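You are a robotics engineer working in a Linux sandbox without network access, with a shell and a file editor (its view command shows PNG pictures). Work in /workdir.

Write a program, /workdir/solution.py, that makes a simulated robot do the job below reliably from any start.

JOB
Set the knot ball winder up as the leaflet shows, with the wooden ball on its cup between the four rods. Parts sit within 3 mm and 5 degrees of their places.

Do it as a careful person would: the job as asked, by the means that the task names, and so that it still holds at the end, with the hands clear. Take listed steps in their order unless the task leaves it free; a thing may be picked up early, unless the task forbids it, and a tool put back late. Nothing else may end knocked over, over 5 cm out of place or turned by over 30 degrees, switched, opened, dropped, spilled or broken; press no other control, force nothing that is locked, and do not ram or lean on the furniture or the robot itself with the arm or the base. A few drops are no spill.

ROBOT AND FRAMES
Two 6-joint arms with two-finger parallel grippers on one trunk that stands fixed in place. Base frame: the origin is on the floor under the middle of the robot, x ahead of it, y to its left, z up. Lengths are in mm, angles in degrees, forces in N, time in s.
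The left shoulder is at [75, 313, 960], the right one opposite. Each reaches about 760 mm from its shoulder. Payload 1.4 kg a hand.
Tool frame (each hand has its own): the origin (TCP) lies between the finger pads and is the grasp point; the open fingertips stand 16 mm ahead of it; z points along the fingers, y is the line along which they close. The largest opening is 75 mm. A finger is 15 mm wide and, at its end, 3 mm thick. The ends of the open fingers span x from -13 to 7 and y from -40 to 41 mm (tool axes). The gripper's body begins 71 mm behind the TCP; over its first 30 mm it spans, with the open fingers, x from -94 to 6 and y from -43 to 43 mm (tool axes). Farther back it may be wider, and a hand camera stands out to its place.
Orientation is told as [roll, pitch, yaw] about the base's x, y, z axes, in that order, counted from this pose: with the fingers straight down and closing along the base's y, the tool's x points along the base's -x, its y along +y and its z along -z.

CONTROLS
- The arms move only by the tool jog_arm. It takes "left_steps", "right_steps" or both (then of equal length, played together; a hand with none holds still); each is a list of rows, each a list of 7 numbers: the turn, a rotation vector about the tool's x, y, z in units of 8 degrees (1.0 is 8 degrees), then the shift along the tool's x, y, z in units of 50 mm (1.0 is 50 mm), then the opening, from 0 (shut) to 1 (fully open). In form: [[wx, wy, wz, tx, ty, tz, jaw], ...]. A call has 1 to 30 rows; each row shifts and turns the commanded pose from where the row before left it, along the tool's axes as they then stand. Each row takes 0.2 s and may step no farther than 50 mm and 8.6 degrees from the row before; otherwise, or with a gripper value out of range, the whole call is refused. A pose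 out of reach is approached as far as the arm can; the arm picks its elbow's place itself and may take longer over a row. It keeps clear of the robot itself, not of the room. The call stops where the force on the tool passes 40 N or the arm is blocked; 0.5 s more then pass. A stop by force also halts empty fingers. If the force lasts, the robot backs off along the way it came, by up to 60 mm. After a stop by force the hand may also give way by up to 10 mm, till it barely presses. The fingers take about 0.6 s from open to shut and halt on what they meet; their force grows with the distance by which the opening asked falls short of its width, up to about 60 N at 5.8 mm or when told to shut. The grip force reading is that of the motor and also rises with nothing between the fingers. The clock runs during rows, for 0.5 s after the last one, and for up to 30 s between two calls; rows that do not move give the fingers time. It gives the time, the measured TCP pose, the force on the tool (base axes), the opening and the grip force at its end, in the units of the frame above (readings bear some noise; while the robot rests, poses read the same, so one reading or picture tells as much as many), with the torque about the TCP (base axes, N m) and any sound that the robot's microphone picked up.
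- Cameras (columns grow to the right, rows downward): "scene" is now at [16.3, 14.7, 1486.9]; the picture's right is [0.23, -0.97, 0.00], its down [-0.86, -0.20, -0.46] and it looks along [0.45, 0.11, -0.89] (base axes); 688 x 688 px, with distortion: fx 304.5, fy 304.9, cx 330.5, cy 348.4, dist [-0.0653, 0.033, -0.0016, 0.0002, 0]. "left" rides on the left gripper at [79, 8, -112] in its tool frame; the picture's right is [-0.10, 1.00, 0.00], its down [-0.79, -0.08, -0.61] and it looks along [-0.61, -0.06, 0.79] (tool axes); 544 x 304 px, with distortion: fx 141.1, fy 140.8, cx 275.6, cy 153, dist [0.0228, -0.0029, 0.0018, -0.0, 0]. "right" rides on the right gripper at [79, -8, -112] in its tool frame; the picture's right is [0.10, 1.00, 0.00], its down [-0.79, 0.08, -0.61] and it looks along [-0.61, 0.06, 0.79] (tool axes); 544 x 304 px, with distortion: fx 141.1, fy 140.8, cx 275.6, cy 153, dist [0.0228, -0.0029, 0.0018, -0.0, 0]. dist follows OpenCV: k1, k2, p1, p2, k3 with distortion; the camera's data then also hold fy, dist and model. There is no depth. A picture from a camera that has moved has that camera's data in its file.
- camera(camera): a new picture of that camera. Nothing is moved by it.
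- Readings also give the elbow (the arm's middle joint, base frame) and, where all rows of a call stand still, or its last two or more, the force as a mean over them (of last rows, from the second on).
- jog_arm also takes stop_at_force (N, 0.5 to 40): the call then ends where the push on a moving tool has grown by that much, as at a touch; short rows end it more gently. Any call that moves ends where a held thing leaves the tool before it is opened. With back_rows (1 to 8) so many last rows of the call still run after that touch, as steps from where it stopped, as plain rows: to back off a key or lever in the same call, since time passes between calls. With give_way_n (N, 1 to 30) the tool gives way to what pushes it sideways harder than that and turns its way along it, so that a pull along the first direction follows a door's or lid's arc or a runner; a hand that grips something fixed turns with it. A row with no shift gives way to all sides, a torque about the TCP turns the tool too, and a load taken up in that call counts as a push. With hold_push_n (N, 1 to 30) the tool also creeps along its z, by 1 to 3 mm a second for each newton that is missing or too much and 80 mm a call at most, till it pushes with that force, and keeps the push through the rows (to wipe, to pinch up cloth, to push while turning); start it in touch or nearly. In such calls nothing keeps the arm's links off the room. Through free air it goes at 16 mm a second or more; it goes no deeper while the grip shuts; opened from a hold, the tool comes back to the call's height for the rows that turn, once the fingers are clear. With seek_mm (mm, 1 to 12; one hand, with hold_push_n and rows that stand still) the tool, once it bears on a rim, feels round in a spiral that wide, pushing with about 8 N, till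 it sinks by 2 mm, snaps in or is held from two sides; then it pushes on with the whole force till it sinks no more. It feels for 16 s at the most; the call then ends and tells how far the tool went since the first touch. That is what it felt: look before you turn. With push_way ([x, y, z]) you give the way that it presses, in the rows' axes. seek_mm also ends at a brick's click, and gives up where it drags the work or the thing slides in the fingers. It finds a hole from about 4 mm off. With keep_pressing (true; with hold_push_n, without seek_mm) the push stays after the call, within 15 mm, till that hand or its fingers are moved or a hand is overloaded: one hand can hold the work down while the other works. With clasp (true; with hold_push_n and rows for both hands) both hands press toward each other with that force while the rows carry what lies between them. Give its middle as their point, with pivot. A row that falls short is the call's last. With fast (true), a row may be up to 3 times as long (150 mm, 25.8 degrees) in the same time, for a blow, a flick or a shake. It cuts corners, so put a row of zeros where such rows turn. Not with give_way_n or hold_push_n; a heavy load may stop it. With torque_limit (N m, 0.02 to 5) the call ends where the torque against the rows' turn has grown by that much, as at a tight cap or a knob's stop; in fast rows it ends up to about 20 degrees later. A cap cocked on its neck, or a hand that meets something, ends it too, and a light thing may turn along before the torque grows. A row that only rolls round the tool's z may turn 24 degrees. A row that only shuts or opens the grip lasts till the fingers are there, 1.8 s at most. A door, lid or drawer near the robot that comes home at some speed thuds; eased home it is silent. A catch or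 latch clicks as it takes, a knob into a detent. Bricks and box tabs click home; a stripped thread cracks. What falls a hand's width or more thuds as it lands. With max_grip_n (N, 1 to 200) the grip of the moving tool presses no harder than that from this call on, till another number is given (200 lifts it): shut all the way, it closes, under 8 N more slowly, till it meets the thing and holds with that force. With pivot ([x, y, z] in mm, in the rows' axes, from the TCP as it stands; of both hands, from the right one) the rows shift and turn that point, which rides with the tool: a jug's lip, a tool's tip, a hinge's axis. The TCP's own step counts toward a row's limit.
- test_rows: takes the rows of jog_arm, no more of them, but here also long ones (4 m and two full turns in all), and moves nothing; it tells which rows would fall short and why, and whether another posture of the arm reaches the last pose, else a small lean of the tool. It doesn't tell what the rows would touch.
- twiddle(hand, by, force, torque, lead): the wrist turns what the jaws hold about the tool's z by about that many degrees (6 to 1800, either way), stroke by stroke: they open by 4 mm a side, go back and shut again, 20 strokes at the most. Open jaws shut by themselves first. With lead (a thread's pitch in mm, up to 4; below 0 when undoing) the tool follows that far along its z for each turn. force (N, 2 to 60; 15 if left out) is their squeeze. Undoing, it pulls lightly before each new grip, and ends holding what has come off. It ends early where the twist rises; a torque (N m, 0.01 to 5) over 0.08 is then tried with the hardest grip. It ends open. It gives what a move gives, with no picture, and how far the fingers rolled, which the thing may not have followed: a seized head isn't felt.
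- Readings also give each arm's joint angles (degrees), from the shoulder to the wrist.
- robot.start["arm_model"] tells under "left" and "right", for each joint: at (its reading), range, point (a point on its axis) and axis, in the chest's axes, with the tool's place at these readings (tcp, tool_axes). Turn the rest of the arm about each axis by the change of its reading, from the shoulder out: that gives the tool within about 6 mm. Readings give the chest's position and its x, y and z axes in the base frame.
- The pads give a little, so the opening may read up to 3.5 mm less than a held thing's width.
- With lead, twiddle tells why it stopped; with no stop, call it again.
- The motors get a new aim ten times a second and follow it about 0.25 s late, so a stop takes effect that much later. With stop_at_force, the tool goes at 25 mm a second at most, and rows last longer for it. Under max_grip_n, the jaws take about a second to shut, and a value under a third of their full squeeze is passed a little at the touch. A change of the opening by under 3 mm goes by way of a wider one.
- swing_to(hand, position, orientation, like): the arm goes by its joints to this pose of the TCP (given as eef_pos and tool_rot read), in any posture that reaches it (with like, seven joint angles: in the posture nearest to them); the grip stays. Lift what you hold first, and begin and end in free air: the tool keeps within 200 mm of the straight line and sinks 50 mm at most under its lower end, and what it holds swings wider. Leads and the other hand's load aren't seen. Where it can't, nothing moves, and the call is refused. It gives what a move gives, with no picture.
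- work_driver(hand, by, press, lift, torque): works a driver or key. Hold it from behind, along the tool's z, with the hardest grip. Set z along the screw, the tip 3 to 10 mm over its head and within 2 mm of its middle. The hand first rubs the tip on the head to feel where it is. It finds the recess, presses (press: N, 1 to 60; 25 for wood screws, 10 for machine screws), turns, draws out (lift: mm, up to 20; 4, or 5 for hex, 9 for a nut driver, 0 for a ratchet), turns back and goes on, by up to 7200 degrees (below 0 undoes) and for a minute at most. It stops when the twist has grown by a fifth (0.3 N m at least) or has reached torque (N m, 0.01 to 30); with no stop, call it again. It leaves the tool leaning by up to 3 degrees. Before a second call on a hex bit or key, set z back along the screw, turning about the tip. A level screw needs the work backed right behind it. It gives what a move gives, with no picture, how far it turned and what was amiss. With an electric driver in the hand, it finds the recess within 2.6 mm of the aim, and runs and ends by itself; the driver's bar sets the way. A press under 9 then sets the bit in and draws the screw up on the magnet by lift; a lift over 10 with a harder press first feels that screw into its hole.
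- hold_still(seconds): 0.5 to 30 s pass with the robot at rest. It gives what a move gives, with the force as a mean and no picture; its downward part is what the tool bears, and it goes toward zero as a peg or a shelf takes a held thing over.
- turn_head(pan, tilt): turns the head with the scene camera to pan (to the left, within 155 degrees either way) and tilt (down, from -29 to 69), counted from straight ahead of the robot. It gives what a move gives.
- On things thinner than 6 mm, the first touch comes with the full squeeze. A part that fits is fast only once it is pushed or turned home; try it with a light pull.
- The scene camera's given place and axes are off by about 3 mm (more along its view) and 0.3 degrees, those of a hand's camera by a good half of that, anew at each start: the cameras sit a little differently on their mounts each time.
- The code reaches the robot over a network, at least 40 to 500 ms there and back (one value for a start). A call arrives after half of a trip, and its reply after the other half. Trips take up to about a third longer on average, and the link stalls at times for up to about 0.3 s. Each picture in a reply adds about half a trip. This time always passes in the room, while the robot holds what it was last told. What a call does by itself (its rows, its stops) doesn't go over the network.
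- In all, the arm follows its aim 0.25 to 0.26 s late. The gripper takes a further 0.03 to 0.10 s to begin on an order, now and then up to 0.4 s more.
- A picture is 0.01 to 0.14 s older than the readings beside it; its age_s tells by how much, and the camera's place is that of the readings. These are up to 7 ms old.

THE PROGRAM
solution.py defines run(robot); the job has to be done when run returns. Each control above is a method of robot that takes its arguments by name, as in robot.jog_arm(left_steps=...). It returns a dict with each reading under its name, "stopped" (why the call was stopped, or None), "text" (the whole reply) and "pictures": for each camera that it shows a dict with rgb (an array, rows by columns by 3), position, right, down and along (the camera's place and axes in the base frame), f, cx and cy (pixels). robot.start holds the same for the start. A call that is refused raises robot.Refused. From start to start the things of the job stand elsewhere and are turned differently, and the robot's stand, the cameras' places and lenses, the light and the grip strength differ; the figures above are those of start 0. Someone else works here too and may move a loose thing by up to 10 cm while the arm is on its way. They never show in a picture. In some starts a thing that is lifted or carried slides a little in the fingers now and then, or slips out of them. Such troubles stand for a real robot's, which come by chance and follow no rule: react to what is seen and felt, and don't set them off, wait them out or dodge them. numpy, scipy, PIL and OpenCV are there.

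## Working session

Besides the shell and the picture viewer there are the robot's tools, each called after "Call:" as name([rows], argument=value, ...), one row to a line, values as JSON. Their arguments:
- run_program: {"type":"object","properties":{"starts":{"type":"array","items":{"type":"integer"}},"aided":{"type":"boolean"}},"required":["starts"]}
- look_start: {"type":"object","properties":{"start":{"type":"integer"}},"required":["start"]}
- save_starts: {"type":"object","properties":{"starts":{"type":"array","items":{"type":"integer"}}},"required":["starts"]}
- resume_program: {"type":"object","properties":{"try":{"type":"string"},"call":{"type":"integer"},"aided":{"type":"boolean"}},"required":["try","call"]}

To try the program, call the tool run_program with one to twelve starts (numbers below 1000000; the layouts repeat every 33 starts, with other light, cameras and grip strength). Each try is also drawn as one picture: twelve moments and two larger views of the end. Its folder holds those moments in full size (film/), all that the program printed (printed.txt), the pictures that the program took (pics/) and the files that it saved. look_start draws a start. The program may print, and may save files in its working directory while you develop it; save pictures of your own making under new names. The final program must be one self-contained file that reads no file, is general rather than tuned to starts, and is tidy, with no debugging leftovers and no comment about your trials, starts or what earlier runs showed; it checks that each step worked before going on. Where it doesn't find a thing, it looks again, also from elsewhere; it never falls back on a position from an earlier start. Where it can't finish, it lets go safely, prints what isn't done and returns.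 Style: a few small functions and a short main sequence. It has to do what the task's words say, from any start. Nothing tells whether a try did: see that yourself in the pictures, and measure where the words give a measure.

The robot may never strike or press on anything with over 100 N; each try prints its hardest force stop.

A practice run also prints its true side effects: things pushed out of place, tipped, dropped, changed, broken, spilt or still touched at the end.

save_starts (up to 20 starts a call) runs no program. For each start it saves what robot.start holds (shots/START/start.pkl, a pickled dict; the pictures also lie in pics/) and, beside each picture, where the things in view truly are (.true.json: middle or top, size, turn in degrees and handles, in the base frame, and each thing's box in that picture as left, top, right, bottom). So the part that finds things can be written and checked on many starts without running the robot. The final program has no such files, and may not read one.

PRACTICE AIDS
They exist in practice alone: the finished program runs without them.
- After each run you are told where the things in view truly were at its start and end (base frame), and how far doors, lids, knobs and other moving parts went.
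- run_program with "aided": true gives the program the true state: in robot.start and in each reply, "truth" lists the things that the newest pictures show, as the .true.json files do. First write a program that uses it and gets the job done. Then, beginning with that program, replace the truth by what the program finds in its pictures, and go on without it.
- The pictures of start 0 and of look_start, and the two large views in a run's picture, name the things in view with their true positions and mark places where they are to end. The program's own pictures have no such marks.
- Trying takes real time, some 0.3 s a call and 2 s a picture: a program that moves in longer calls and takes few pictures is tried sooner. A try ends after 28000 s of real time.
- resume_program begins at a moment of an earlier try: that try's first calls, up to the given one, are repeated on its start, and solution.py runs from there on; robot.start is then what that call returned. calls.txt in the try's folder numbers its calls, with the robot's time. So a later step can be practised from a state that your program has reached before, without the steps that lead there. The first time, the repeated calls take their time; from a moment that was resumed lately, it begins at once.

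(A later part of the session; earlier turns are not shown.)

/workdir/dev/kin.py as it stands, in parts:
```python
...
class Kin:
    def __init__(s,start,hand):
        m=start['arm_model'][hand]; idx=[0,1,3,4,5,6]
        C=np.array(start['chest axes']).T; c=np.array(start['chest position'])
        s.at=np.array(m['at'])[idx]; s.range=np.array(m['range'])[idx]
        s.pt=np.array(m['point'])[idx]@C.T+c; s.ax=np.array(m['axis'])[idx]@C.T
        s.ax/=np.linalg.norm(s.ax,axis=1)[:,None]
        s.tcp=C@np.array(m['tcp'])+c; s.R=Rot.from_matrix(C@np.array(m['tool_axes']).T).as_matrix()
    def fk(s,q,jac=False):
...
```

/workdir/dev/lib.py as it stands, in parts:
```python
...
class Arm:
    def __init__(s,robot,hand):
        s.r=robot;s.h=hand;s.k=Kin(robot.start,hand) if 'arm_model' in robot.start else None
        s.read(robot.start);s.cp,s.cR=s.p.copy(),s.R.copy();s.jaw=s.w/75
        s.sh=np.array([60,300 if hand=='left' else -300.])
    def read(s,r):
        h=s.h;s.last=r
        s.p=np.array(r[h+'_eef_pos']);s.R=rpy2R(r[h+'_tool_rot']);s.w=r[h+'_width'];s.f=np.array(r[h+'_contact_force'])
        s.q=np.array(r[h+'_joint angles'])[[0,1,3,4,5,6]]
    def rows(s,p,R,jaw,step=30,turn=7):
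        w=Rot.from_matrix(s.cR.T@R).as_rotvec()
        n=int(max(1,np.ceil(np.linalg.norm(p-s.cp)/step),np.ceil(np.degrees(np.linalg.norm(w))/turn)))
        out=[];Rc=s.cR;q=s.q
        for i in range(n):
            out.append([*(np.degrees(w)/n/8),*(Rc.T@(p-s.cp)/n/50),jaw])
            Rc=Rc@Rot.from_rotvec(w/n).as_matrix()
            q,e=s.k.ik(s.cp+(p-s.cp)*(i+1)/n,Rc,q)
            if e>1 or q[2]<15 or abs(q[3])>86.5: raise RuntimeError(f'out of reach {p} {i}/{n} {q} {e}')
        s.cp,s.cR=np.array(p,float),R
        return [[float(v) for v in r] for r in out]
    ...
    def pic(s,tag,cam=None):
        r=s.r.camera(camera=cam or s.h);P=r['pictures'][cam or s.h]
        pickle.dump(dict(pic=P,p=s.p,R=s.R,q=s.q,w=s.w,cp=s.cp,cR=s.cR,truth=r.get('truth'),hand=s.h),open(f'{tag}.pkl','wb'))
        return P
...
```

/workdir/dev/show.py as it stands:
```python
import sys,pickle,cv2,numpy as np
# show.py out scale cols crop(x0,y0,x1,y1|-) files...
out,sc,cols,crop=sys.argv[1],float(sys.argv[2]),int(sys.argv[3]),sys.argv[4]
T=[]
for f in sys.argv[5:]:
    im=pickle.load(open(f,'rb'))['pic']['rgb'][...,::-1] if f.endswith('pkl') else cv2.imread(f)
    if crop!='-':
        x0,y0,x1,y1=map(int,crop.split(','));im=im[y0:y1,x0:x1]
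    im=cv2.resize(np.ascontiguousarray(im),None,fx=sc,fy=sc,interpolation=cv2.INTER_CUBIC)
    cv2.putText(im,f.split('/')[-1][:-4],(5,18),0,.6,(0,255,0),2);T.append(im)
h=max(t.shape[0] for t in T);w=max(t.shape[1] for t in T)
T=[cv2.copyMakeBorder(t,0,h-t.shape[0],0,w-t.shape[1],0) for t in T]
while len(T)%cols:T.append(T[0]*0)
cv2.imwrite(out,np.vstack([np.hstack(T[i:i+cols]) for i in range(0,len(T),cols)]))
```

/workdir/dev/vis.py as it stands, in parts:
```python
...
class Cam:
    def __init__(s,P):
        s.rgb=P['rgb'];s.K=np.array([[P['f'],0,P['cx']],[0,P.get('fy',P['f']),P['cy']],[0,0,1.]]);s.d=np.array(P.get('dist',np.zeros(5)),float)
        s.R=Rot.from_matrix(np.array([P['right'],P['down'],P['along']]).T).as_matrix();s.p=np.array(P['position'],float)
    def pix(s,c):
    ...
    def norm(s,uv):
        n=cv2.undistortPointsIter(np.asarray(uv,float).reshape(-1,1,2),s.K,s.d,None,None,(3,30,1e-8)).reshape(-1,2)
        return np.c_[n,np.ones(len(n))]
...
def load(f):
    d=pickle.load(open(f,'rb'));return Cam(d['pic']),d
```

View /tmp/a.png

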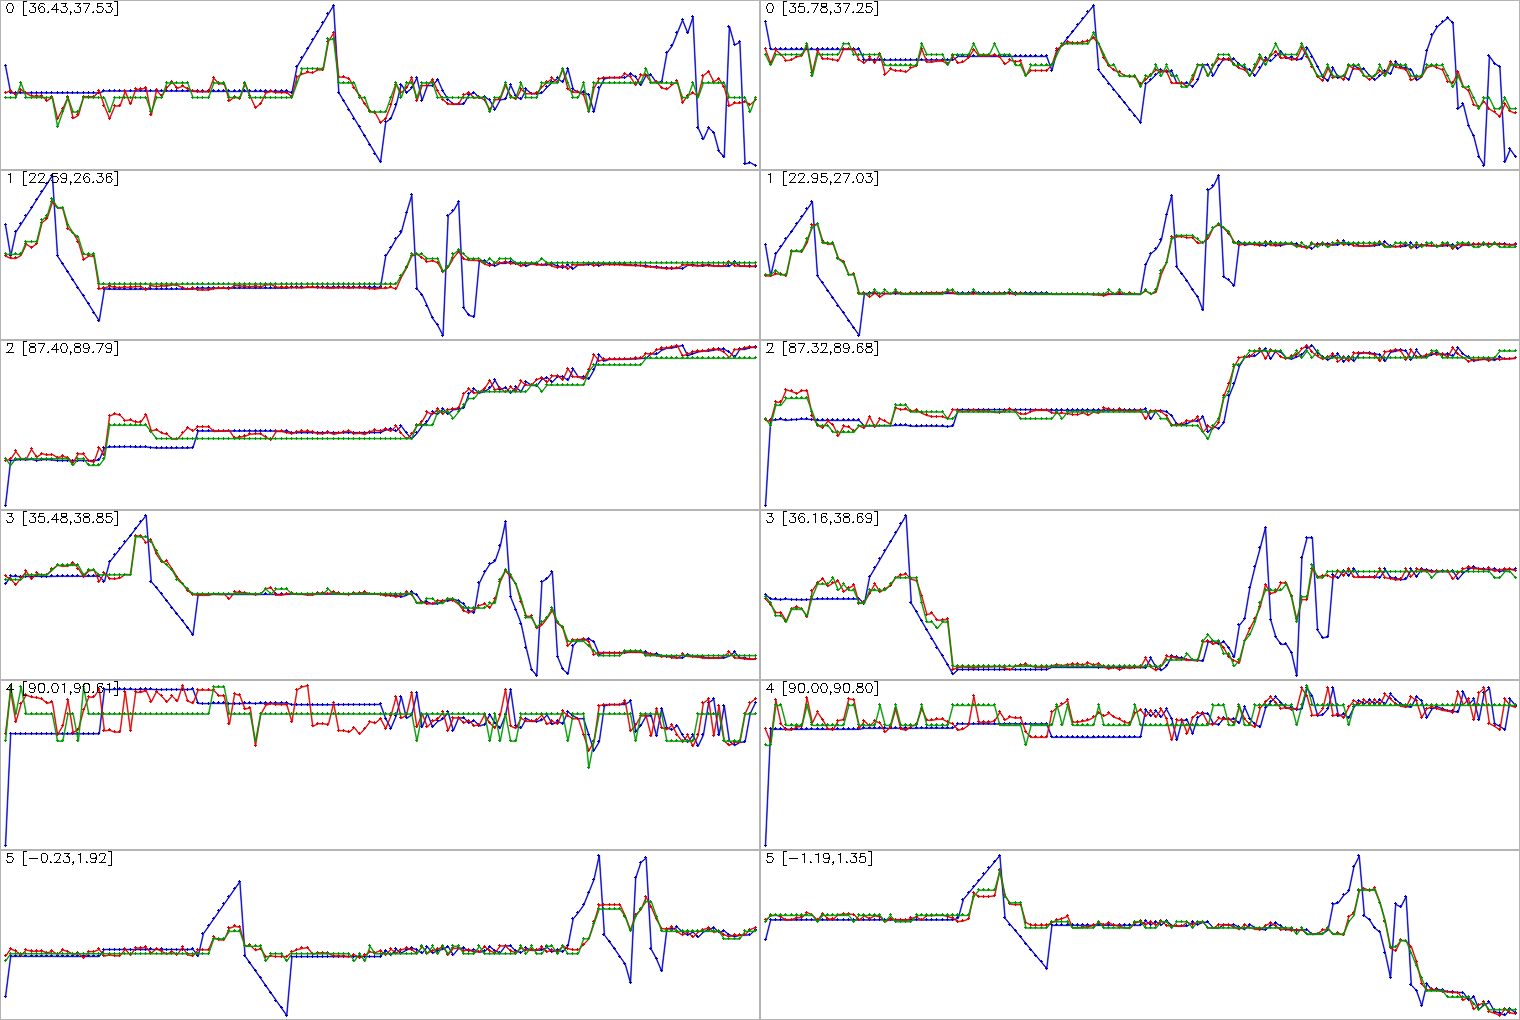

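```bash
cd /workdir
cat > dev/core.py <<'E'
import cv2
import numpy as np
from scipy.ndimage import gaussian_filter1d
from scipy.spatial.transform import Rotation

UP = np.array([0.0, 0.0, 1.0])
TABLE_Z = 740.0
BASE_TOP = TABLE_Z + 22
FINGERS_DOWN = np.diag([-1.0, 1.0, -1.0])
JOINTS = [0, 1, 3, 4, 5, 6]
DEAD_BAND = np.array([0.22, 0.95, 0.55, 0.6, 0.48, 0.42])
SAG = np.array([0.0, 0.0, 0.2, -0.1, 0.0, 0.0])


class Trouble(Exception):
    """A step could not be done."""


def unit(v):
    return v / np.maximum(np.linalg.norm(v, axis=-1, keepdims=True), 1e-9)


def turn(degrees):
    return cv2.Rodrigues(np.radians(np.asarray(degrees, float)))[0]


def turn_of(R):
    return Rotation.from_matrix(R).as_rotvec(degrees=True)


def pose(p=(0, 0, 0), R=np.eye(3)):
    T = np.eye(4)
    T[:3, :3], T[:3, 3] = R, p
    return T


def moved(T, step):
    """T shifted (mm) and turned about its own origin (degrees), in base axes."""
    step = np.r_[step, 0, 0, 0]
    return pose(T[:3, 3] + step[:3], turn(step[3:6]) @ T[:3, :3])


def step_to(A, B):
    return np.r_[B[:3, 3] - A[:3, 3], turn_of(B[:3, :3] @ A[:3, :3].T)]


def place(T, points):
    return np.asarray(points, float) @ T[:3, :3].T + T[:3, 3]


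def leaning(heading, tilt):
    return turn([0, 0, heading]) @ turn([0, -tilt, 0]) @ FINGERS_DOWN


class View:
    def __init__(self, picture):
        self.rgb = picture["rgb"].astype(np.float32)
        self.K = np.array([[picture["f"], 0, picture["cx"]],
                           [0, picture.get("fy", picture["f"]), picture["cy"]], [0, 0, 1.0]])
        self.dist = np.array(picture.get("dist", np.zeros(5)), float)
        axes = np.array([picture["right"], picture["down"], picture["along"]]).T
        self.T = pose(picture["position"], Rotation.from_matrix(axes).as_matrix())
        self.hidden = np.zeros(self.rgb.shape[:2], np.uint8)

    @property
    def eye(self):
        return self.T[:3, 3]

    def pixels(self, points):
        c = (points - self.eye) @ self.T[:3, :3]
        depth = np.maximum(c[..., 2], 0.3 * np.hypot(c[..., 0], c[..., 1]) + 1e-6)
        x, y = c[..., 0] / depth, c[..., 1] / depth
        r = x * x + y * y
        k1, k2, p1, p2, k3 = self.dist
        g = 1 + r * (k1 + r * (k2 + r * k3))
        u = x * g + 2 * p1 * x * y + p2 * (r + 2 * x * x)
        v = y * g + 2 * p2 * x * y + p1 * (r + 2 * y * y)
        return np.stack([u, v], -1) * np.diag(self.K)[:2] + self.K[:2, 2]

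    def rays(self, uv):
        n = cv2.undistortPoints(np.asarray(uv, float).reshape(-1, 1, 2), self.K, self.dist)[:, 0]
        return unit(np.c_[n, np.ones(len(n))] @ self.T[:3, :3].T)

    def on_level(self, uv, z):
        rays = self.rays(uv)
        return self.eye + rays * ((z - self.eye[2]) / rays[:, 2:])

    def channel(self, weights):
        return np.log(self.rgb + 12) @ np.float32(weights)


def sample(image, uv, outside=0.0):
    flat = np.float32(uv).reshape(-1, uv.shape[-2], 2)
    values = cv2.remap(image, flat, None, cv2.INTER_LINEAR, borderValue=(outside,) * 4)
    return values.reshape(uv.shape[:-1] + image.shape[2:])


# Outlines: rows of point (3), tangent (3), outward direction (3), sign of the contrast (1).
def ring(centre, radius, count, sign, axis=UP):
    a = unit(np.cross(axis, [0.6, 0.8, 0.01]))
    angles = np.arange(count)[:, None] * 2 * np.pi / count
    out = np.cos(angles) * a + np.sin(angles) * np.cross(axis, a)
    return np.c_[centre + radius * out, np.cross(axis, out), out, np.full(count, sign)]


def edge(a, b, out, count, sign):
    a, b = np.asarray(a, float), np.asarray(b, float)
    along = (np.arange(count)[:, None] + 0.5) / count
    return np.c_[a + along * (b - a), np.tile(np.r_[unit(b - a), out, sign], (count, 1))]


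def slab(eye, half_x, half_y, top, height, count, sign):
    """Outline of a flat box as seen from eye."""
    parts = []
    for out in np.array([[1.0, 0, 0], [0, 1, 0], [-1, 0, 0], [0, -1, 0]]):
        middle, side = out * [half_x, half_y, 0] + top * UP, np.cross(UP, out) * [half_x, half_y, 0]
        if (eye - middle) @ out > 0:
            parts.append(edge(middle - side, middle + side, out, count // 2, 0))
        else:
            parts.append(edge(middle - side, middle + side, out, count, sign))
    return np.vstack(parts)


INNER = np.array([[18.0, -18, 0], [18, 18, 0], [-18, -18, 0], [-18, 18, 0]])
OUTER = np.array([[42.0, 0, 0], [-42, 0, 0], [0, 42, 0], [0, -42, 0]])


def base_outline(eye):
    holes = [ring(c, 4.45, 10, 1) for c in [np.zeros(3), *INNER, *OUTER]]
    return np.vstack(holes + [slab(eye, 60, 60, 0, 22, 22, 1)])


GREY = (1 / 3, 1 / 3, 1 / 3)


def traced(view, outline, T):
    """Pixels, picture normals, signs and pixel shift per step of the visible outline at T."""
    rows = outline(place(np.linalg.inv(T), view.eye))
    points = place(T, rows[:, :3])
    uv = view.pixels(points)
    slope = np.stack([(view.pixels(points + 0.01 * e) - uv) / 0.01 for e in np.eye(3)], -1)
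    tangent, out = (np.einsum("nij,nj->ni", slope, rows[:, k:k + 3] @ T[:3, :3].T) for k in (3, 6))
    normal = unit(tangent)[:, ::-1] * [1, -1]
    normal *= np.sign(np.sum(normal * out, 1))[:, None]
    shift = np.concatenate([slope, np.radians(np.cross((points - T[:3, 3])[:, None], slope))], -1)
    seen = sample(view.hidden, uv, 255) == 0
    return uv[seen], normal[seen], rows[seen, 9], shift[seen]


def signed(slope, sign):
    return np.where(sign == 0, np.abs(slope), slope * sign)


class Fit:
    def __init__(self, T, cov, score, share, count):
        self.T, self.cov, self.score, self.share, self.count = T, cov, score, share, count


def snap(view, image, outline, T, prior, cov, contrast):
    """Pulls the outline from T onto the nearest edges, held by the prior."""
    stiffness = np.linalg.inv(cov)
    for reach in (3.0, 2.0, 1.5, 1.5):
        uv, normal, sign, shift = traced(view, outline, T)
        if len(uv) < 6:
            return Fit(prior, cov, -1e9, 0.0, 0)
        offsets = np.arange(-reach - 1.5, reach + 1.6, 0.5)
        profile = sample(image, uv[:, None] + normal[:, None] * offsets[:, None])
        slope = signed(2 * gaussian_filter1d(profile, 1.1, axis=1, order=1), sign[:, None])
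        peak = np.argmax(slope[:, 3:-3], 1) + 3
        a, b, c = (slope[np.arange(len(uv)), peak + k] for k in (-1, 0, 1))
        gap = offsets[peak] + 0.5 * np.clip(0.5 * (a - c) / np.minimum(a - 2 * b + c, -1e-9), -1, 1)
        trust = np.tanh(np.maximum(b, 0) / contrast) ** 2 * (b >= np.maximum(a, c))
        J, away, step = np.einsum("ni,nij->nj", normal, shift), step_to(prior, T), np.zeros(6)
        for width in (reach / 2, reach / 3, reach / 4, reach / 4):
            weight = trust / (1 + ((gap - J @ step) / width) ** 2) ** 2
            info = J.T * (weight / 0.5 ** 2)
            step = np.linalg.solve(info @ J + stiffness, info @ gap - stiffness @ away)
        T = moved(T, step)
    good = np.sum(trust * np.exp(-0.5 * ((gap - J @ step) / 0.6) ** 2))
    away = step_to(prior, T)
    return Fit(T, np.linalg.inv(info @ J + stiffness), good - 0.25 * away @ stiffness @ away,
               good / len(uv), len(uv))


def fit(view, weights, outline, prior, cov, contrast=0.05, draws=3000):
    """The pose near the prior at which the outline lies best on the picture's edges."""
    image = view.channel(weights)
    uv, normal, sign, shift = traced(view, outline, prior)
    if len(uv) < 6:
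        return Fit(prior, cov, -1e9, 0.0, 0)
    soft = cv2.GaussianBlur(image, (0, 0), 1.4)
    gradient = np.dstack(np.gradient(soft)[::-1]) * (view.hidden == 0)[..., None]
    normals = np.random.default_rng(0).standard_normal((draws, 6))
    steps = normals @ np.linalg.cholesky(cov).T
    slope = np.sum(sample(gradient, uv + np.einsum("nij,dj->dni", shift, steps)) * normal, -1)
    score = np.tanh(signed(slope, sign) / contrast).sum(1) - 0.25 * (normals ** 2).sum(1)
    starts = [prior] + [moved(prior, steps[i]) for i in np.argsort(-score)[:6]]
    best = max((snap(view, image, outline, T, prior, cov, contrast) for T in starts), key=lambda f: f.score)
    return snap(view, image, outline, best.T, prior, cov, contrast)


def spread(*sigmas):
    return np.diag(np.square(np.array(sigmas, float)))


ERROR_SIGMA = np.array([0.8, 1, 1, 3, 3, 2.5, 9, 6, 4, 1.5, 1.5, 2] + [1.3] * 3 + [0.3] * 3)


class Arm:
    def __init__(self, robot, hand):
        self.robot, self.hand = robot, hand
        model, start = robot.start["arm_model"][hand], robot.start
        chest = pose(start["chest position"], np.array(start["chest axes"]).T)
        self.zero, self.limits = np.array(model["at"])[JOINTS], np.array(model["range"])[JOINTS]
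        self.points = place(chest, model["point"])[JOINTS]
        self.axes = unit(np.array(model["axis"])[JOINTS] @ chest[:3, :3].T)
        self.tool = chest @ pose(model["tcp"], Rotation.from_matrix(np.array(model["tool_axes"]).T).as_matrix())
        self.error, self.error_cov = np.zeros(18), np.diag(ERROR_SIGMA ** 2)
        self.q = self.zero
        self.take(start)
        self.command, self.opening = self.read, 75.0

    def forward(self, q):
        T, joints = np.eye(4), []
        for point, axis, angle in zip(self.points, self.axes, q - self.zero):
            joints.append((place(T, point), T[:3, :3] @ axis))
            R = turn(axis * angle)
            T = T @ pose(point - R @ point, R)
        T = T @ self.tool
        points, axes = np.array(joints).transpose(1, 0, 2)
        return T, np.c_[np.radians(np.cross(axes, T[:3, 3] - points)), axes].T

    def inverse(self, T, q):
        scale = np.array([1, 1, 1, 4, 4, 4.0])
        for _ in range(40):
            now, J = self.forward(q)
            miss, J = step_to(now, T) * scale, J * scale[:, None]
            if np.linalg.norm(miss) < 0.01:
                break
            dq = np.linalg.solve(J.T @ J + 0.02 * np.eye(6), J.T @ miss)
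            q = np.clip(q + dq * min(1, 20 / np.abs(dq).max()), *self.limits.T)
        return q, np.linalg.norm(miss)

    def true_pose(self, q, error=None):
        e = self.error if error is None else error
        return moved(self.forward(q + e[:6])[0] @ pose(e[9:12]), e[12:] + np.r_[e[6:9], 0, 0, 0])

    def joints_for(self, T, q):
        e = self.error
        q, miss = self.inverse(moved(T, -e[12:] - np.r_[e[6:9], 0, 0, 0]) @ pose(-e[9:12]), q + e[:6])
        q = q - e[:6]
        if miss > 0.5 or q[2] < 12 or np.any(np.abs(q - self.limits.mean(1)) > np.ptp(self.limits, axis=1) / 2 - 2):
            return None
        return q

    @property
    def T(self):
        return self.true_pose(self.q)

    def take(self, reply):
        hand, before = self.hand, self.q
        R = Rotation.from_euler("xyz", reply[hand + "_tool_rot"], degrees=True).as_matrix() @ FINGERS_DOWN
        self.read = pose(reply[hand + "_eef_pos"], R)
        self.q = self.inverse(self.read, np.array(reply[hand + "_joint angles"])[JOINTS])[0]
        self.width, self.force = reply[hand + "_width"], np.array(reply[hand + "_contact_force"])
        self.reply = reply
        keep = np.r_[np.ones(12), np.full(6, np.exp(-0.1 - np.linalg.norm(self.q - before) / 15))]
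        self.error = self.error * keep
        self.error_cov = self.error_cov * np.outer(keep, keep) + np.diag((1 - keep ** 2) * ERROR_SIGMA ** 2)

    def rows_through(self, poses):
        rows = []
        for T in poses:
            step = np.linalg.inv(self.command) @ T
            rows.append([*map(float, turn_of(step[:3, :3]) / 8), *map(float, step[:3, 3] / 50), self.opening / 75])
            self.command = T
        return rows

    def jog(self, poses, **options):
        for first in range(0, len(poses), 30):
            reply = self.robot.jog_arm(**{self.hand + "_steps": self.rows_through(poses[first:first + 30])}, **options)
            self.take(reply)
            if reply["stopped"] or "out of reach" in reply["text"] or "measured one" in reply["text"]:
                self.command = self.read
                return False
        return True

    def path(self, targets, pace):
        path, T = [self.q], self.T
        for target in targets:
            step = step_to(T, target)
            count = int(max(np.linalg.norm(step[:3]) / pace, np.linalg.norm(step[3:]) / 5)) + 1
            for k in range(1, count + 1):
                path.append(self.joints_for(moved(T, step * k / count), path[-1]))
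                if path[-1] is None:
                    raise Trouble(f"the {self.hand} arm can't reach {np.round(target[:3, 3])}")
            T = target
        return np.array(path)

    def move(self, *targets, pace=25.0, **options):
        """Straight lines through the true poses; each joint is led by its friction."""
        path = self.path(targets, pace)
        lead, aims = np.zeros(6), []
        for q, dq in zip(path[1:], np.diff(path, axis=0)):
            lead = np.clip(lead + 6 * dq, -DEAD_BAND, DEAD_BAND)
            aims.append(q + lead - SAG)
        aims.append(path[-1] - SAG + 0.5 * lead)
        return self.jog([self.forward(q)[0] for q in aims], **options)

    def swing(self, T):
        angles = Rotation.from_matrix(T[:3, :3] @ FINGERS_DOWN).as_euler("xyz", degrees=True)
        self.take(self.robot.swing_to(hand=self.hand, position=T[:3, 3].tolist(), orientation=angles.tolist()))
        self.command = T

    def park(self):
        self.swing(pose([250, self.points[0, 1], 1040], leaning(0, 30)))

    def grip(self, opening, **options):
        self.opening = float(opening)
        self.jog([self.command], **options)

    def heading(self, p):
        x, y = (p - self.points[0])[:2]
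        return np.degrees(np.arctan2(y, x))

    def look(self):
        view = View(self.robot.camera(camera=self.hand)["pictures"][self.hand])
        view.mount = np.linalg.inv(self.read) @ view.T
        view.T = self.T @ view.mount
        return view

    def calibrate(self, view, base):
        """Corrects the arm's error from where the base shows in the picture."""
        seen_from = np.linalg.inv(self.T) @ base
        H = np.array([step_to(base, self.true_pose(self.q, self.error + 0.01 * e) @ seen_from) / -0.01
                      for e in np.eye(18)]).T
        cov = H @ self.error_cov @ H.T
        found = fit(view, GREY, base_outline, base, cov, 0.08, 12000 if np.trace(cov) > 100 else 1000)
        if found.share > 0.35 and found.count > 40:
            gain = self.error_cov @ H.T @ np.linalg.inv(cov)
            true = base @ np.linalg.inv(found.T) @ self.T
            for _ in range(3):
                miss = step_to(base, base @ np.linalg.inv(true) @ self.T @ np.linalg.inv(base) @ base)
                self.error = self.error + gain @ miss
            self.error_cov = self.error_cov - gain @ (cov - found.cov) @ gain.T
            view.T = self.T @ view.mount
        return found
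E
python3 - <<'E'
s=open('/workdir/dev/core.py').read()
s=s.replace("""            true = base @ np.linalg.inv(found.T) @ self.T
            for _ in range(3):
                miss = step_to(base, base @ np.linalg.inv(true) @ self.T @ np.linalg.inv(base) @ base)
                self.error = self.error + gain @ miss
""","""            seen_from = np.linalg.inv(self.T) @ found.T
            for _ in range(3):
                self.error = self.error + gain @ step_to(base, self.T @ seen_from)
""")
open('/workdir/dev/core.py','w').write(s)
E
cat > dev/harness.py <<'E'
import pickle,sys,contextlib,traceback,numpy as np,cv2,time
np.set_printoptions(precision=1,suppress=True,linewidth=200)
STD=('t:','left_','right_','chest','head','left joints','right joints','taken','stops so far')
class Rec:
    """records calls; hides nothing"""
    def __init__(s,robot):
        s._r=robot;s.start=robot.start;s.Refused=robot.Refused;s.log=[('start',{},slim(robot.start))];s.n=0;s.truth=robot.start.get('truth')
    def __getattr__(s,name):
        def call(**kw):
            s.n+=1
            try: r=getattr(s._r,name)(**kw)
            except s.Refused as e:
                s.log.append((name,kw,('refused',str(e))));print(f'  #{s.n} REFUSED',name,e);raise
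            s.log.append((name,kw,slim(r)))
            if r.get('truth') is not None:s.truth=r['truth']
            x=[l for l in r['text'].split('\n') if not l.startswith(STD)]
            if x:print(f'  #{s.n} {name}:',' | '.join(x)[:600])
            return r
        return call
def slim(r):
    r=dict(r);r['pictures']={c:{k:v for k,v in p.items() if k!='rgb'} for c,p in r.get('pictures',{}).items()};return r
def launch(fn,robot):
    R=Rec(robot);t=time.time();c=time.process_time()
    with open('out.txt','w',buffering=1) as f, contextlib.redirect_stdout(f):
        try: fn(R)
        except Exception: traceback.print_exc(file=f);err=traceback.format_exc()[-400:]
        else: err=''
    pickle.dump(R.log,open('log.pkl','wb'));print(f'real {time.time()-t:.0f}s cpu {time.process_time()-c:.0f}s',err)
class End(BaseException):pass
class Replay:
    """plays a logged try back, for offline work on the perception"""
    class Refused(Exception):pass
    def __init__(s,d):
        s.d=d;s.log=pickle.load(open(d+'/log.pkl','rb'));s.n=0;s.start=s.full(0);s.truth=s.start.get('truth')
    def full(s,i):
        r=dict(s.log[i][2]);r['pictures']={c:dict(p,rgb=cv2.imread(f'{s.d}/pics/{i:03d}_{c}.png')[...,::-1].copy()) for c,p in r['pictures'].items()};return r
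    def __getattr__(s,name):
        def call(**kw):
            s.n+=1
            if s.n>=len(s.log) or s.log[s.n][0]!=name: raise End(f'diverged at {s.n}: {name}')
            if isinstance(s.log[s.n][2],tuple): raise s.Refused(s.log[s.n][2][1])
            r=s.full(s.n)
            if r.get('truth') is not None:s.truth=r['truth']
            return r
        return call
def truth(robot,name): return [t for t in robot.truth if t['name']==name]
E
cat > dev/exp1.py <<'E'
from core import *
from harness import truth
def settle(a,T,tol=1.5,n=6,point=(0,0,0)):
    for i in range(n):
        e=place(T,point)-place(a.T,point)
        if np.linalg.norm(e*[1,1,.6])<tol:break
        a.move(T)
    print(f'  #{a.robot.n} settle {i}',place(T,point)-place(a.T,point),step_to(a.T,T)[3:])
def main(robot):
    L,R=Arm(robot,'left'),Arm(robot,'right');R.park();L.park()
    robot.turn_head(pan=0,tilt=58);robot.camera(camera='scene')
    rest=truth(robot,'ball rest')[0]['centre'];b=np.array([rest[0]-55,rest[1]+150,762.]);base=pose(b)
    rods=[np.array(t['centre']) for t in truth(robot,'winding rod')]
    def cal(a):
        v=a.look();T0=a.T;f=a.calibrate(v,base);print(f'  #{robot.n} cal {a.hand} {f.share:.2f} {f.count}',step_to(T0,a.T));return v
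    for a in(R,L):
        h=a.heading(b);u=turn([0,0,h])[:,0]
        for d,z,t,dh in((0,150,25,0),(20,130,35,20),(20,130,20,-20)):
            a.move(pose(b+u*d+UP*z,leaning(h+dh,t)));cal(a)
        if a is R:
            a.move(pose(b-u*120+UP*150,leaning(h,25)),pose(b-u*130+UP*70,leaning(h,25)));cal(a)
        print(a.error)
    rods.sort(key=lambda p:np.linalg.norm((p-L.points[0])[:2]))
    for rod,hole in zip(rods,INNER):
        h=L.heading(rod);g=pose([rod[0],rod[1],838],leaning(h,30))
        L.opening=36
        L.move(moved(g,[0,0,80]));L.look();settle(L,moved(g,[0,0,55]),2.5);L.look()
        L.move(g,pace=15);settle(L,g);L.look()
        L.grip(0);print('  width',L.width,L.reply['left_grasp_force'],L.force)
        held=np.linalg.inv(L.T)@pose([rod[0],rod[1],747])
        L.look();L.move(moved(L.T,[0,0,25]),pace=8);L.move(moved(L.T,[0,0,30]));L.look()
        print('  width',L.width,L.force,'pred',(L.T@held)[:3,3]+(L.T@held)[:3,2]*58,[(t['centre'],t['tilt']) for t in truth(robot,'winding rod') if t['centre'][2]>810])
        tgt=pose(b+hole,turn([0,0,L.heading(b+hole)-h]))@np.linalg.inv(held)
        L.move(moved(L.T,[0,0,70]),moved(tgt,[0,0,120]),moved(tgt,[0,0,25]));cal(L);cal(R)
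        print('  pred',(L.T@held)[:3,3]+(L.T@held)[:3,2]*58,[(t['centre'],t['tilt']) for t in truth(robot,'winding rod') if t['centre'][2]>810])
        settle(L,moved(tgt,[0,0,6]),point=held[:3,3]);cal(L);cal(R)
        print('  tip',place(L.T,held[:3,3])-b-hole)
        r=robot.jog_arm(left_steps=[[0,0,0,0,0,0,0]]*10,hold_push_n=8,seek_mm=5,push_way=(L.read[:3,:3].T@-UP).tolist());L.take(r)
        print('  tip',place(L.T,held[:3,3])-b-hole,L.force)
        L.command=L.read
        cal(L);cal(R)
        L.grip(30);L.move(moved(L.T,[0,0,60]),pace=15);cal(L)
        print('  rods',[(np.array(t['centre'])-b,t['tilt']) for t in truth(robot,'winding rod') if abs(t['centre'][1]-b[1])<80])
E
cat > solution.py <<'E'
import sys; sys.path.insert(0,'/workdir/dev')
import harness, exp1
def run(robot): harness.launch(exp1.main,robot)
E
```

```text
(no output)
```

Call:
run_program(starts=[7], aided=true)

```text
start 7: the program ran to its end; ended at 75 s after 52 calls; force stops 0; side effects: none; picture: runs/011_start7/film.png
truly, at the start (base frame, mm): winding rod middle [528.0, 186.0, 805.0], turned -105.0 degrees; winding rod middle [516.0, 140.0, 805.0], turned -105.0 degrees; winding rod middle [482.0, 199.0, 805.0], turned -105.0 degrees; winding rod middle [470.0, 152.0, 805.0], turned -105.0 degrees; cup post middle [353.0, 224.0, 761.0], turned 121.0 degrees; wooden ball middle [499.0, -82.0, 759.0], turned 52.0 degrees; keeper plate middle [408.0, -258.0, 753.0], turned 62.0 degrees; cord end fuser plug middle [330.0, 603.0, 830.0], turned 180.0 degrees; ball rest middle [455.0, -135.0, 746.0], turned -90.0 degrees; cord end fuser cord middle [329.0, 691.0, 760.0]; rod block middle [476.0, 175.0, 751.0], turned -105.0 degrees; cord end fuser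 middle [250.0, 850.0, 813.0], turned 180.0 degrees; leaflet middle [699.0, -14.0, 873.0], turned -92.0 degrees; fuser power key middle [325.0, 880.0, 792.0], slid to -0.0 (shut 0.0, open 2.0)
truly, at the end (base frame, mm): winding rod middle [527.0, 185.0, 805.0], turned -104.0 degrees; winding rod middle [516.0, 139.0, 805.0], turned -104.0 degrees; winding rod middle [388.0, 24.0, 768.0], turned -126.0 degrees; winding rod middle [469.0, 151.0, 805.0], turned -104.0 degrees; cup post middle [353.0, 224.0, 761.0], turned 121.0 degrees; wooden ball middle [499.0, -82.0, 759.0], turned 52.0 degrees; keeper plate middle [408.0, -258.0, 753.0], turned 62.0 degrees; rod block middle [475.0, 174.0, 751.0], turned -104.0 degrees; ball rest middle [455.0, -135.0, 746.0], turned -90.0 degrees; leaflet middle [699.0, -14.0, 873.0], turned -92.0 degrees
truly, parts that move: fuser power key slides from 0 (shut) to 2 (open) mm: -0 at the start, -0 to -0 on the way, -0 at the end
real 51s cpu 2s irst + 30])}, **options)
  File "/workdir/dev/harness.py", line 11, in call
    try: r=getattr(s._r,name)(**kw)
           ~~~~~~~~~~~~~~~~~~^^^^^^
           ~~~~~~~~~~~~^^
Refused: row 1 steps farther than a row can; nothing moved
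```

```bash
cd /workdir; cat runs/011_start7/out.txt
```

```text
  #6 cal right 0.81 154 [  9.2 -19.8  -7.8  -1.7   3.5  -0.1]
  #8 cal right 0.91 135 [-0.2  0.6 -1.4 -0.3  0.5 -0.2]
  #10 cal right 0.87 155 [-1.3  0.7  1.8 -0.2 -0.2  0.2]
  #12 cal right 0.85 156 [ 1.2  2.4 -0.3 -0.3  0.1 -0. ]
[-0.9  0.4 -0.2  4.1 -1.1 -0.2 17.7 -4.  -1.9  0.4 -0.4 -0.   0.5  0.9 -0.1 -0.1  0.  -0. ]
  #14 cal left 0.90 150 [ 1.3  7.5  0.8 -0.3  1.3  2.5]
  #16 cal left 0.93 127 [-0.4 -1.7 -1.   0.1  0.1 -0.2]
  #18 cal left 0.89 157 [-0.2 -0.3  0.1  0.   0.1 -0. ]
[-0.5 -0.1 -0.1  1.1 -0.2  2.2  3.6  2.4  0.2  0.3  0.1 -0.3 -0.1 -0.1  0.   0.   0.1 -0. ]
  #21 settle 1 [-0.5  0.9 -1.9] [0.2 0.1 0.1]
  #23 settle 0 [-0.4  0.2 -1.3] [-0.1 -0.1  0. ]
  width 10.6 59.3 [-4.3  0.   0.1]
  width 10.6 [-1.3  1.2 -1.7] pred [478.6 198.6 857.9] [([477.0, 197.0, 857.0], 1)]
  #31 cal left 0.91 143 [ 0.2  0.1 -0.6 -0.  -0.   0.1]
  #32 cal right 0.82 156 [ 0.2  0.1  0.  -0.   0.   0. ]
  pred [417.4  -3.4 845.2] [([416.0, -3.0, 844.0], 1)]
  #34 settle 2 [ 1.1 -0.3 -0.1] [-0.1 -0.2 -0.1]
  #35 cal left 0.89 145 [-0.1 -0.2 -0.3 -0.   0.  -0. ]
  #36 cal right 0.75 156 [ 0.1  0.1 -0.1  0.   0.   0. ]
  tip [-1.2  0.1  5.8]
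  #37 jog_arm: the left tool went since the first touch: [2.4, -3.2, -0.3]
  tip [ 11.  -12.1  -0.2] [-1.6  2.4  9.6]
  #38 cal left 0.88 131 [ 2.1  0.6  1.4 -0.  -0.2  0. ]
  #39 cal right 0.80 156 [ 0.2  0.1 -0.1  0.  -0.   0. ]
  #42 cal left 0.71 152 [-0.2 -0.1 -0.7  0.1  0.1  0. ]
  rods [(array([-12.,   9.,   6.]), 90)]
  #50 settle 5 [12.1 -6.6 25. ] [-2.7 -3.9 -0.2]
  #52 REFUSED jog_arm row 1 steps farther than a row can; nothing moved
Traceback (most recent call last):
  File "/workdir/dev/harness.py", line 25, in launch
    try: fn(R)
         ~~^^^
  File "/workdir/dev/exp1.py", line 28, in main
    L.move(g,pace=15);settle(L,g);L.look()
    ~~~~~~^^^^^^^^^^^
  File "/workdir/dev/core.py", line 308, in move
    return self.jog([self.forward(q)[0] for q in aims], **options)
           ~~~~~~~~^^^^^^^^^^^^^^^^^^^^^^^^^^^^^^^^^^^^^^^^^^^^^^^
  File "/workdir/dev/core.py", line 281, in jog
    reply = self.robot.jog_arm(**{self.hand + "_steps": self.rows_through(poses[first:first + 30])}, **options)
  File "/workdir/dev/harness.py", line 11, in call
    try: r=getattr(s._r,name)(**kw)
           ~~~~~~~~~~~~~~~~~~^^^^^^
Refused: row 1 steps farther than a row can; nothing moved
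```

```bash
cd /workdir/runs/011_start7; ls pics | grep png | tr '\n' ' '; python3 ../../dev/show.py /tmp/a.png 2.4 3 180,10,390,230 pics/022_left.png pics/024_left.png pics/029_left.png pics/035_left.png pics/036_right.png pics/039_right.png
```

```text
000_left.png 000_right.png 000_scene.png 004_scene.png 006_right.png 009_right.png 011_right.png 014_right.png 016_left.png 019_left.png 021_left.png 024_left.png 026_left.png 028_left.png 030_left.png 034_left.png 037_left.png 038_right.png 041_left.png 042_right.png 045_left.png 046_right.png 049_left.png 052_left.png 060_left.png [ WARN:0@0.007] global loadsave.cpp:275 findDecoder imread_('pics/022_left.png'): can't open/read file: check file path/integrity
Traceback (most recent call last):
  File "/workdir/runs/011_start7/../../dev/show.py", line 8, in <module>
    x0,y0,x1,y1=map(int,crop.split(','));im=im[y0:y1,x0:x1]
                                            ~~^^^^^^^^^^^^^
TypeError: 'NoneType' object is not subscriptable
```

View /tmp/a.png

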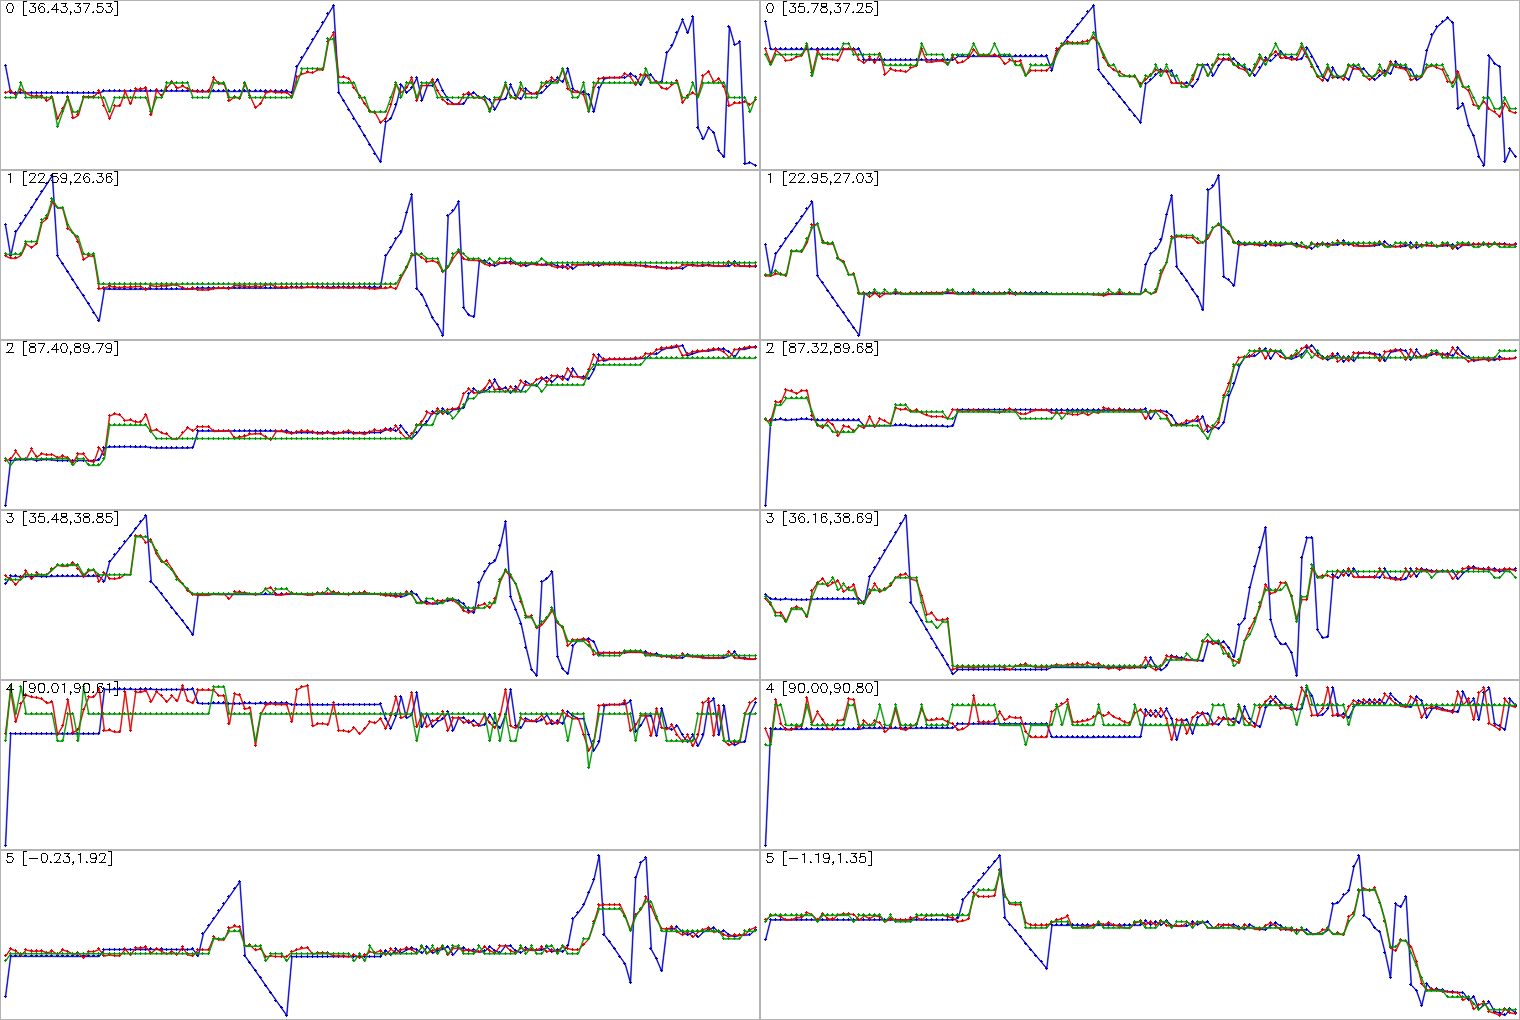

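```bash
cd /workdir; python3 - <<'E'
s=open('dev/harness.py').read()
s=s.replace("            s.log.append((name,kw,slim(r)))\n","            s.log.append((name,kw,slim(r)))\n            for c,p in r.get('pictures',{}).items(): cv2.imwrite(f'p{s.n:03d}_{c}.png',p['rgb'][...,::-1])\n")
s=s.replace("cv2.imread(f'{s.d}/pics/{i:03d}_{c}.png')","cv2.imread(f'{s.d}/p{i:03d}_{c}.png' if i else f'{s.d}/pics/000_{c}.png')")
s=s.replace("traceback.format_exc()[-400:]","traceback.format_exc()[-150:]")
open('dev/harness.py','w').write(s)
E
cd runs/011_start7; rm /tmp/a.png; python3 ../../dev/show.py /tmp/a.png 2.4 3 180,10,390,230 pics/026_left.png pics/028_left.png pics/034_left.png pics/041_left.png pics/042_right.png pics/046_right.png
```

```text
(no output)
```

View /tmp/a.png

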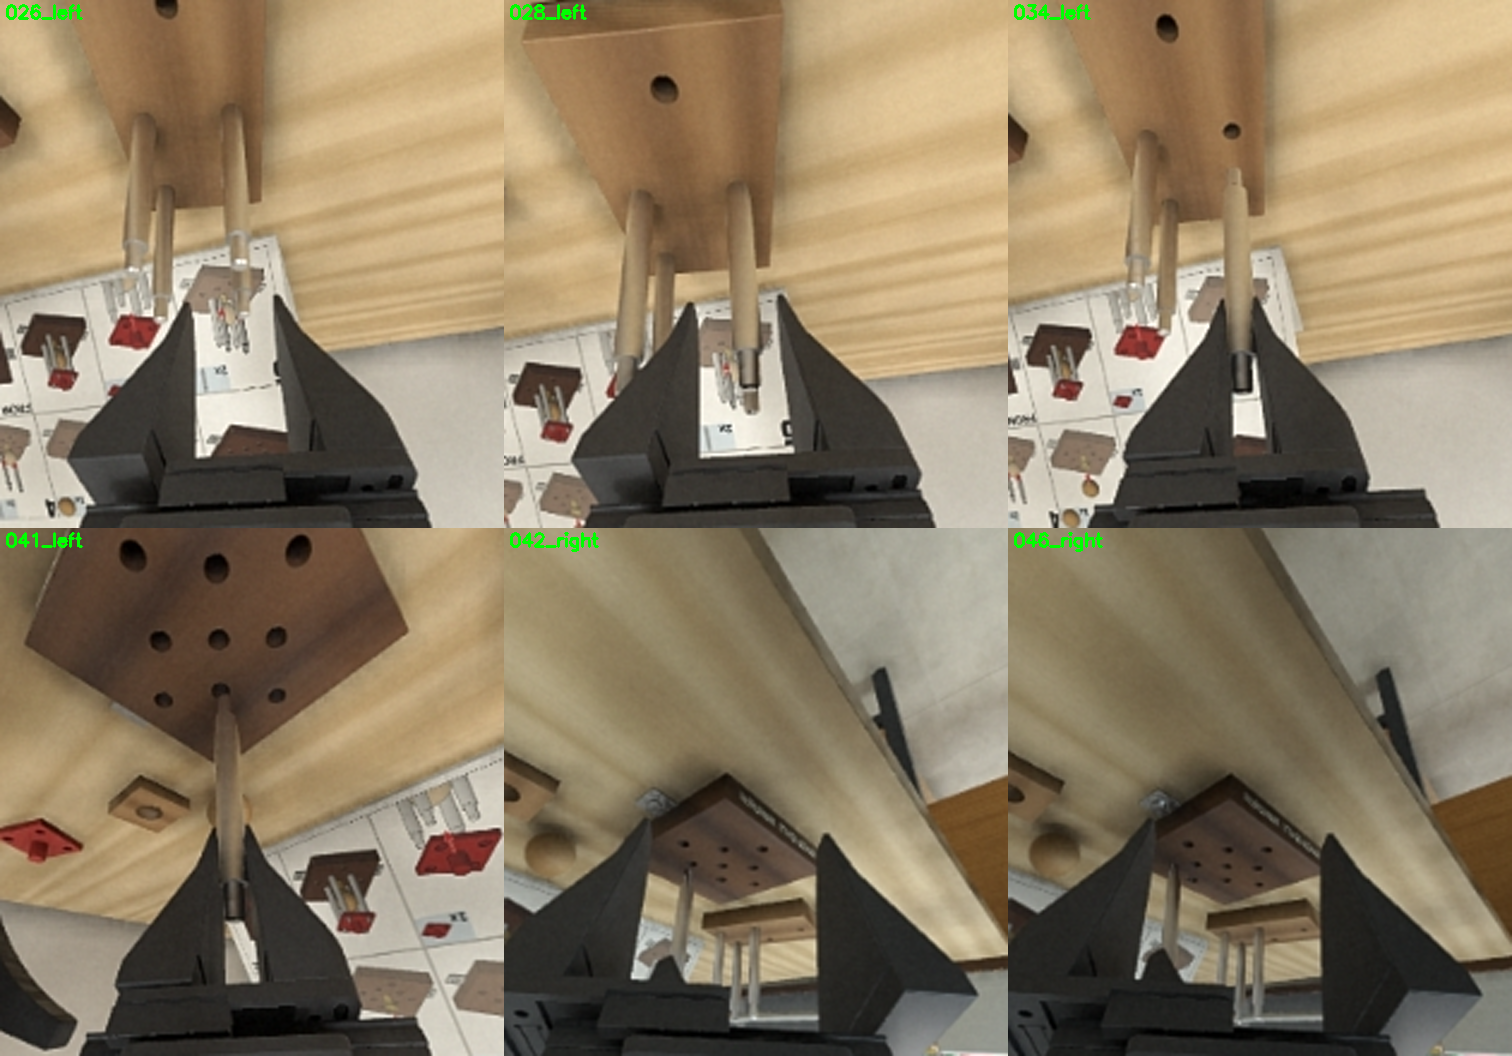

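```bash
cd /workdir
cat > /tmp/ov.py <<'E'
import sys;sys.path.insert(0,'/workdir/dev')
from core import *
import json,pickle
def pic(f):
    P=json.load(open(f[:-4]+'.json'));P['rgb']=cv2.imread(f)[...,::-1].copy();return View(P)
def draw(v,items,box=None,sc=5):
    U=[traced(v,o,T)[0] for o,T in items]
    if box is None:
        a=np.vstack(U);box=[int(max(0,a[:,0].min()-12)),int(max(0,a[:,1].min()-12)),int(a[:,0].max()+12),int(a[:,1].max()+12)]
    im=cv2.resize(v.rgb[box[1]:box[3],box[0]:box[2],::-1].astype('u1'),None,fx=sc,fy=sc,interpolation=cv2.INTER_CUBIC)
    for uv,c in zip(U,[(0,255,0),(255,0,255),(255,255,0)]*9):
        for p in (uv-box[:2]+.5)*sc-.5: cv2.circle(im,(int(p[0]*8),int(p[1]*8)),9,c,-1,cv2.LINE_AA,3)
    return im
def sheet(T,cols,out='/tmp/a.png'):
    h=max(t.shape[0] for t in T);w=max(t.shape[1] for t in T)
    T=[cv2.copyMakeBorder(t,0,h-t.shape[0],0,w-t.shape[1],0) for t in T]
    while len(T)%cols:T.append(T[0]*0)
    cv2.imwrite(out,np.vstack([np.hstack(T[i:i+cols]) for i in range(0,len(T),cols)]))
E
cp /tmp/ov.py dev/ov.py
cat > /tmp/t.py <<'E'
from ov import *
np.set_printoptions(precision=2,suppress=True)
def sides(eye,r,z0,z1,n,sign,c=np.zeros(3)):
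    d=(eye-c)*[1,1,0];u=unit(d);s=np.cross(UP,u);k=r/np.linalg.norm(d);P=[]
    for sg in(1,-1):
        o=u*k+sg*s*np.sqrt(1-k*k);P.append(edge(c+r*o+z0*UP,c+r*o+z1*UP,o,n,sign))
    return np.vstack(P)
def arc(eye,r,z,n,sign,near=1,c=np.zeros(3)):
    u=unit((eye-c)*[1,1,0])*near;a=np.linspace(-1.1,1.1,n)[:,None];o=np.cos(a)*u+np.sin(a)*np.cross(UP,u)
    return np.c_[c+z*UP+r*o,np.cross(UP,o),o,np.full(n,sign)]
def rod(eye,c=np.zeros(3),low=True):
    P=[sides(eye,6,16,103,14,0,c),arc(eye,6,15,5,0,1,c),arc(eye,6,104,5,0,1,c),sides(eye,4,105,115,3,0,c),arc(eye,4,115,4,0,1,c),arc(eye,3,116,4,0,-1,c)]
    if low:P+=[sides(eye,4,1,10,4,0,c),arc(eye,4,1,5,0,1,c)]
    return np.vstack(P)
SL=np.array([[0,24,-15],[0,-24,-15],[48,24,-15],[48,-24,-15.]])
def block(eye): return np.vstack([slab(eye,66,42,0,22,20,1),ring([-42,0,0],4.45,10,1)]+[rod(eye,c,False) for c in SL])
B=pose([476,175,762],turn([0,0,-15]));T=[]
for f in('runs/011_start7/pics/028_left.png','runs/006_start7/rods1.pkl','runs/006_start7/rods2.pkl'):
    v=pic(f) if f.endswith('png') else View(pickle.load(open(f,'rb'))['pic'])
    F=fit(v,GREY,block,B,spread(6,6,4,1.5,1.5,3),.04);print(F.share,step_to(B,F.T))
    T.append(draw(v,[(block,F.T)],[200,0,350,190],4.5))
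sheet(T,3)
v=View(pickle.load(open('runs/006_start7/post_close.pkl','rb'))['pic']);a=cv2.resize(v.rgb[85:140,245:300,::-1],None,fx=10,fy=10,interpolation=2)
v=View(pickle.load(open('runs/006_start7/post60.pkl','rb'))['pic']);b=cv2.resize(v.rgb[85:140,245:300,::-1],None,fx=10,fy=10,interpolation=2)
cv2.imwrite('/tmp/b.png',np.clip(np.hstack([a,b]),0,255).astype('u1'))
E
PYTHONPATH=dev python3 /tmp/t.py
```

```text
Traceback (most recent call last):
  File "/tmp/t.py", line 1, in <module>
    from ov import *
  File "/tmp/ov.py", line 2, in <module>
    from core import *
  File "/workdir/dev/core.py", line 1, in <module>
    import cv2
ModuleNotFoundError: No module named 'cv2'
```

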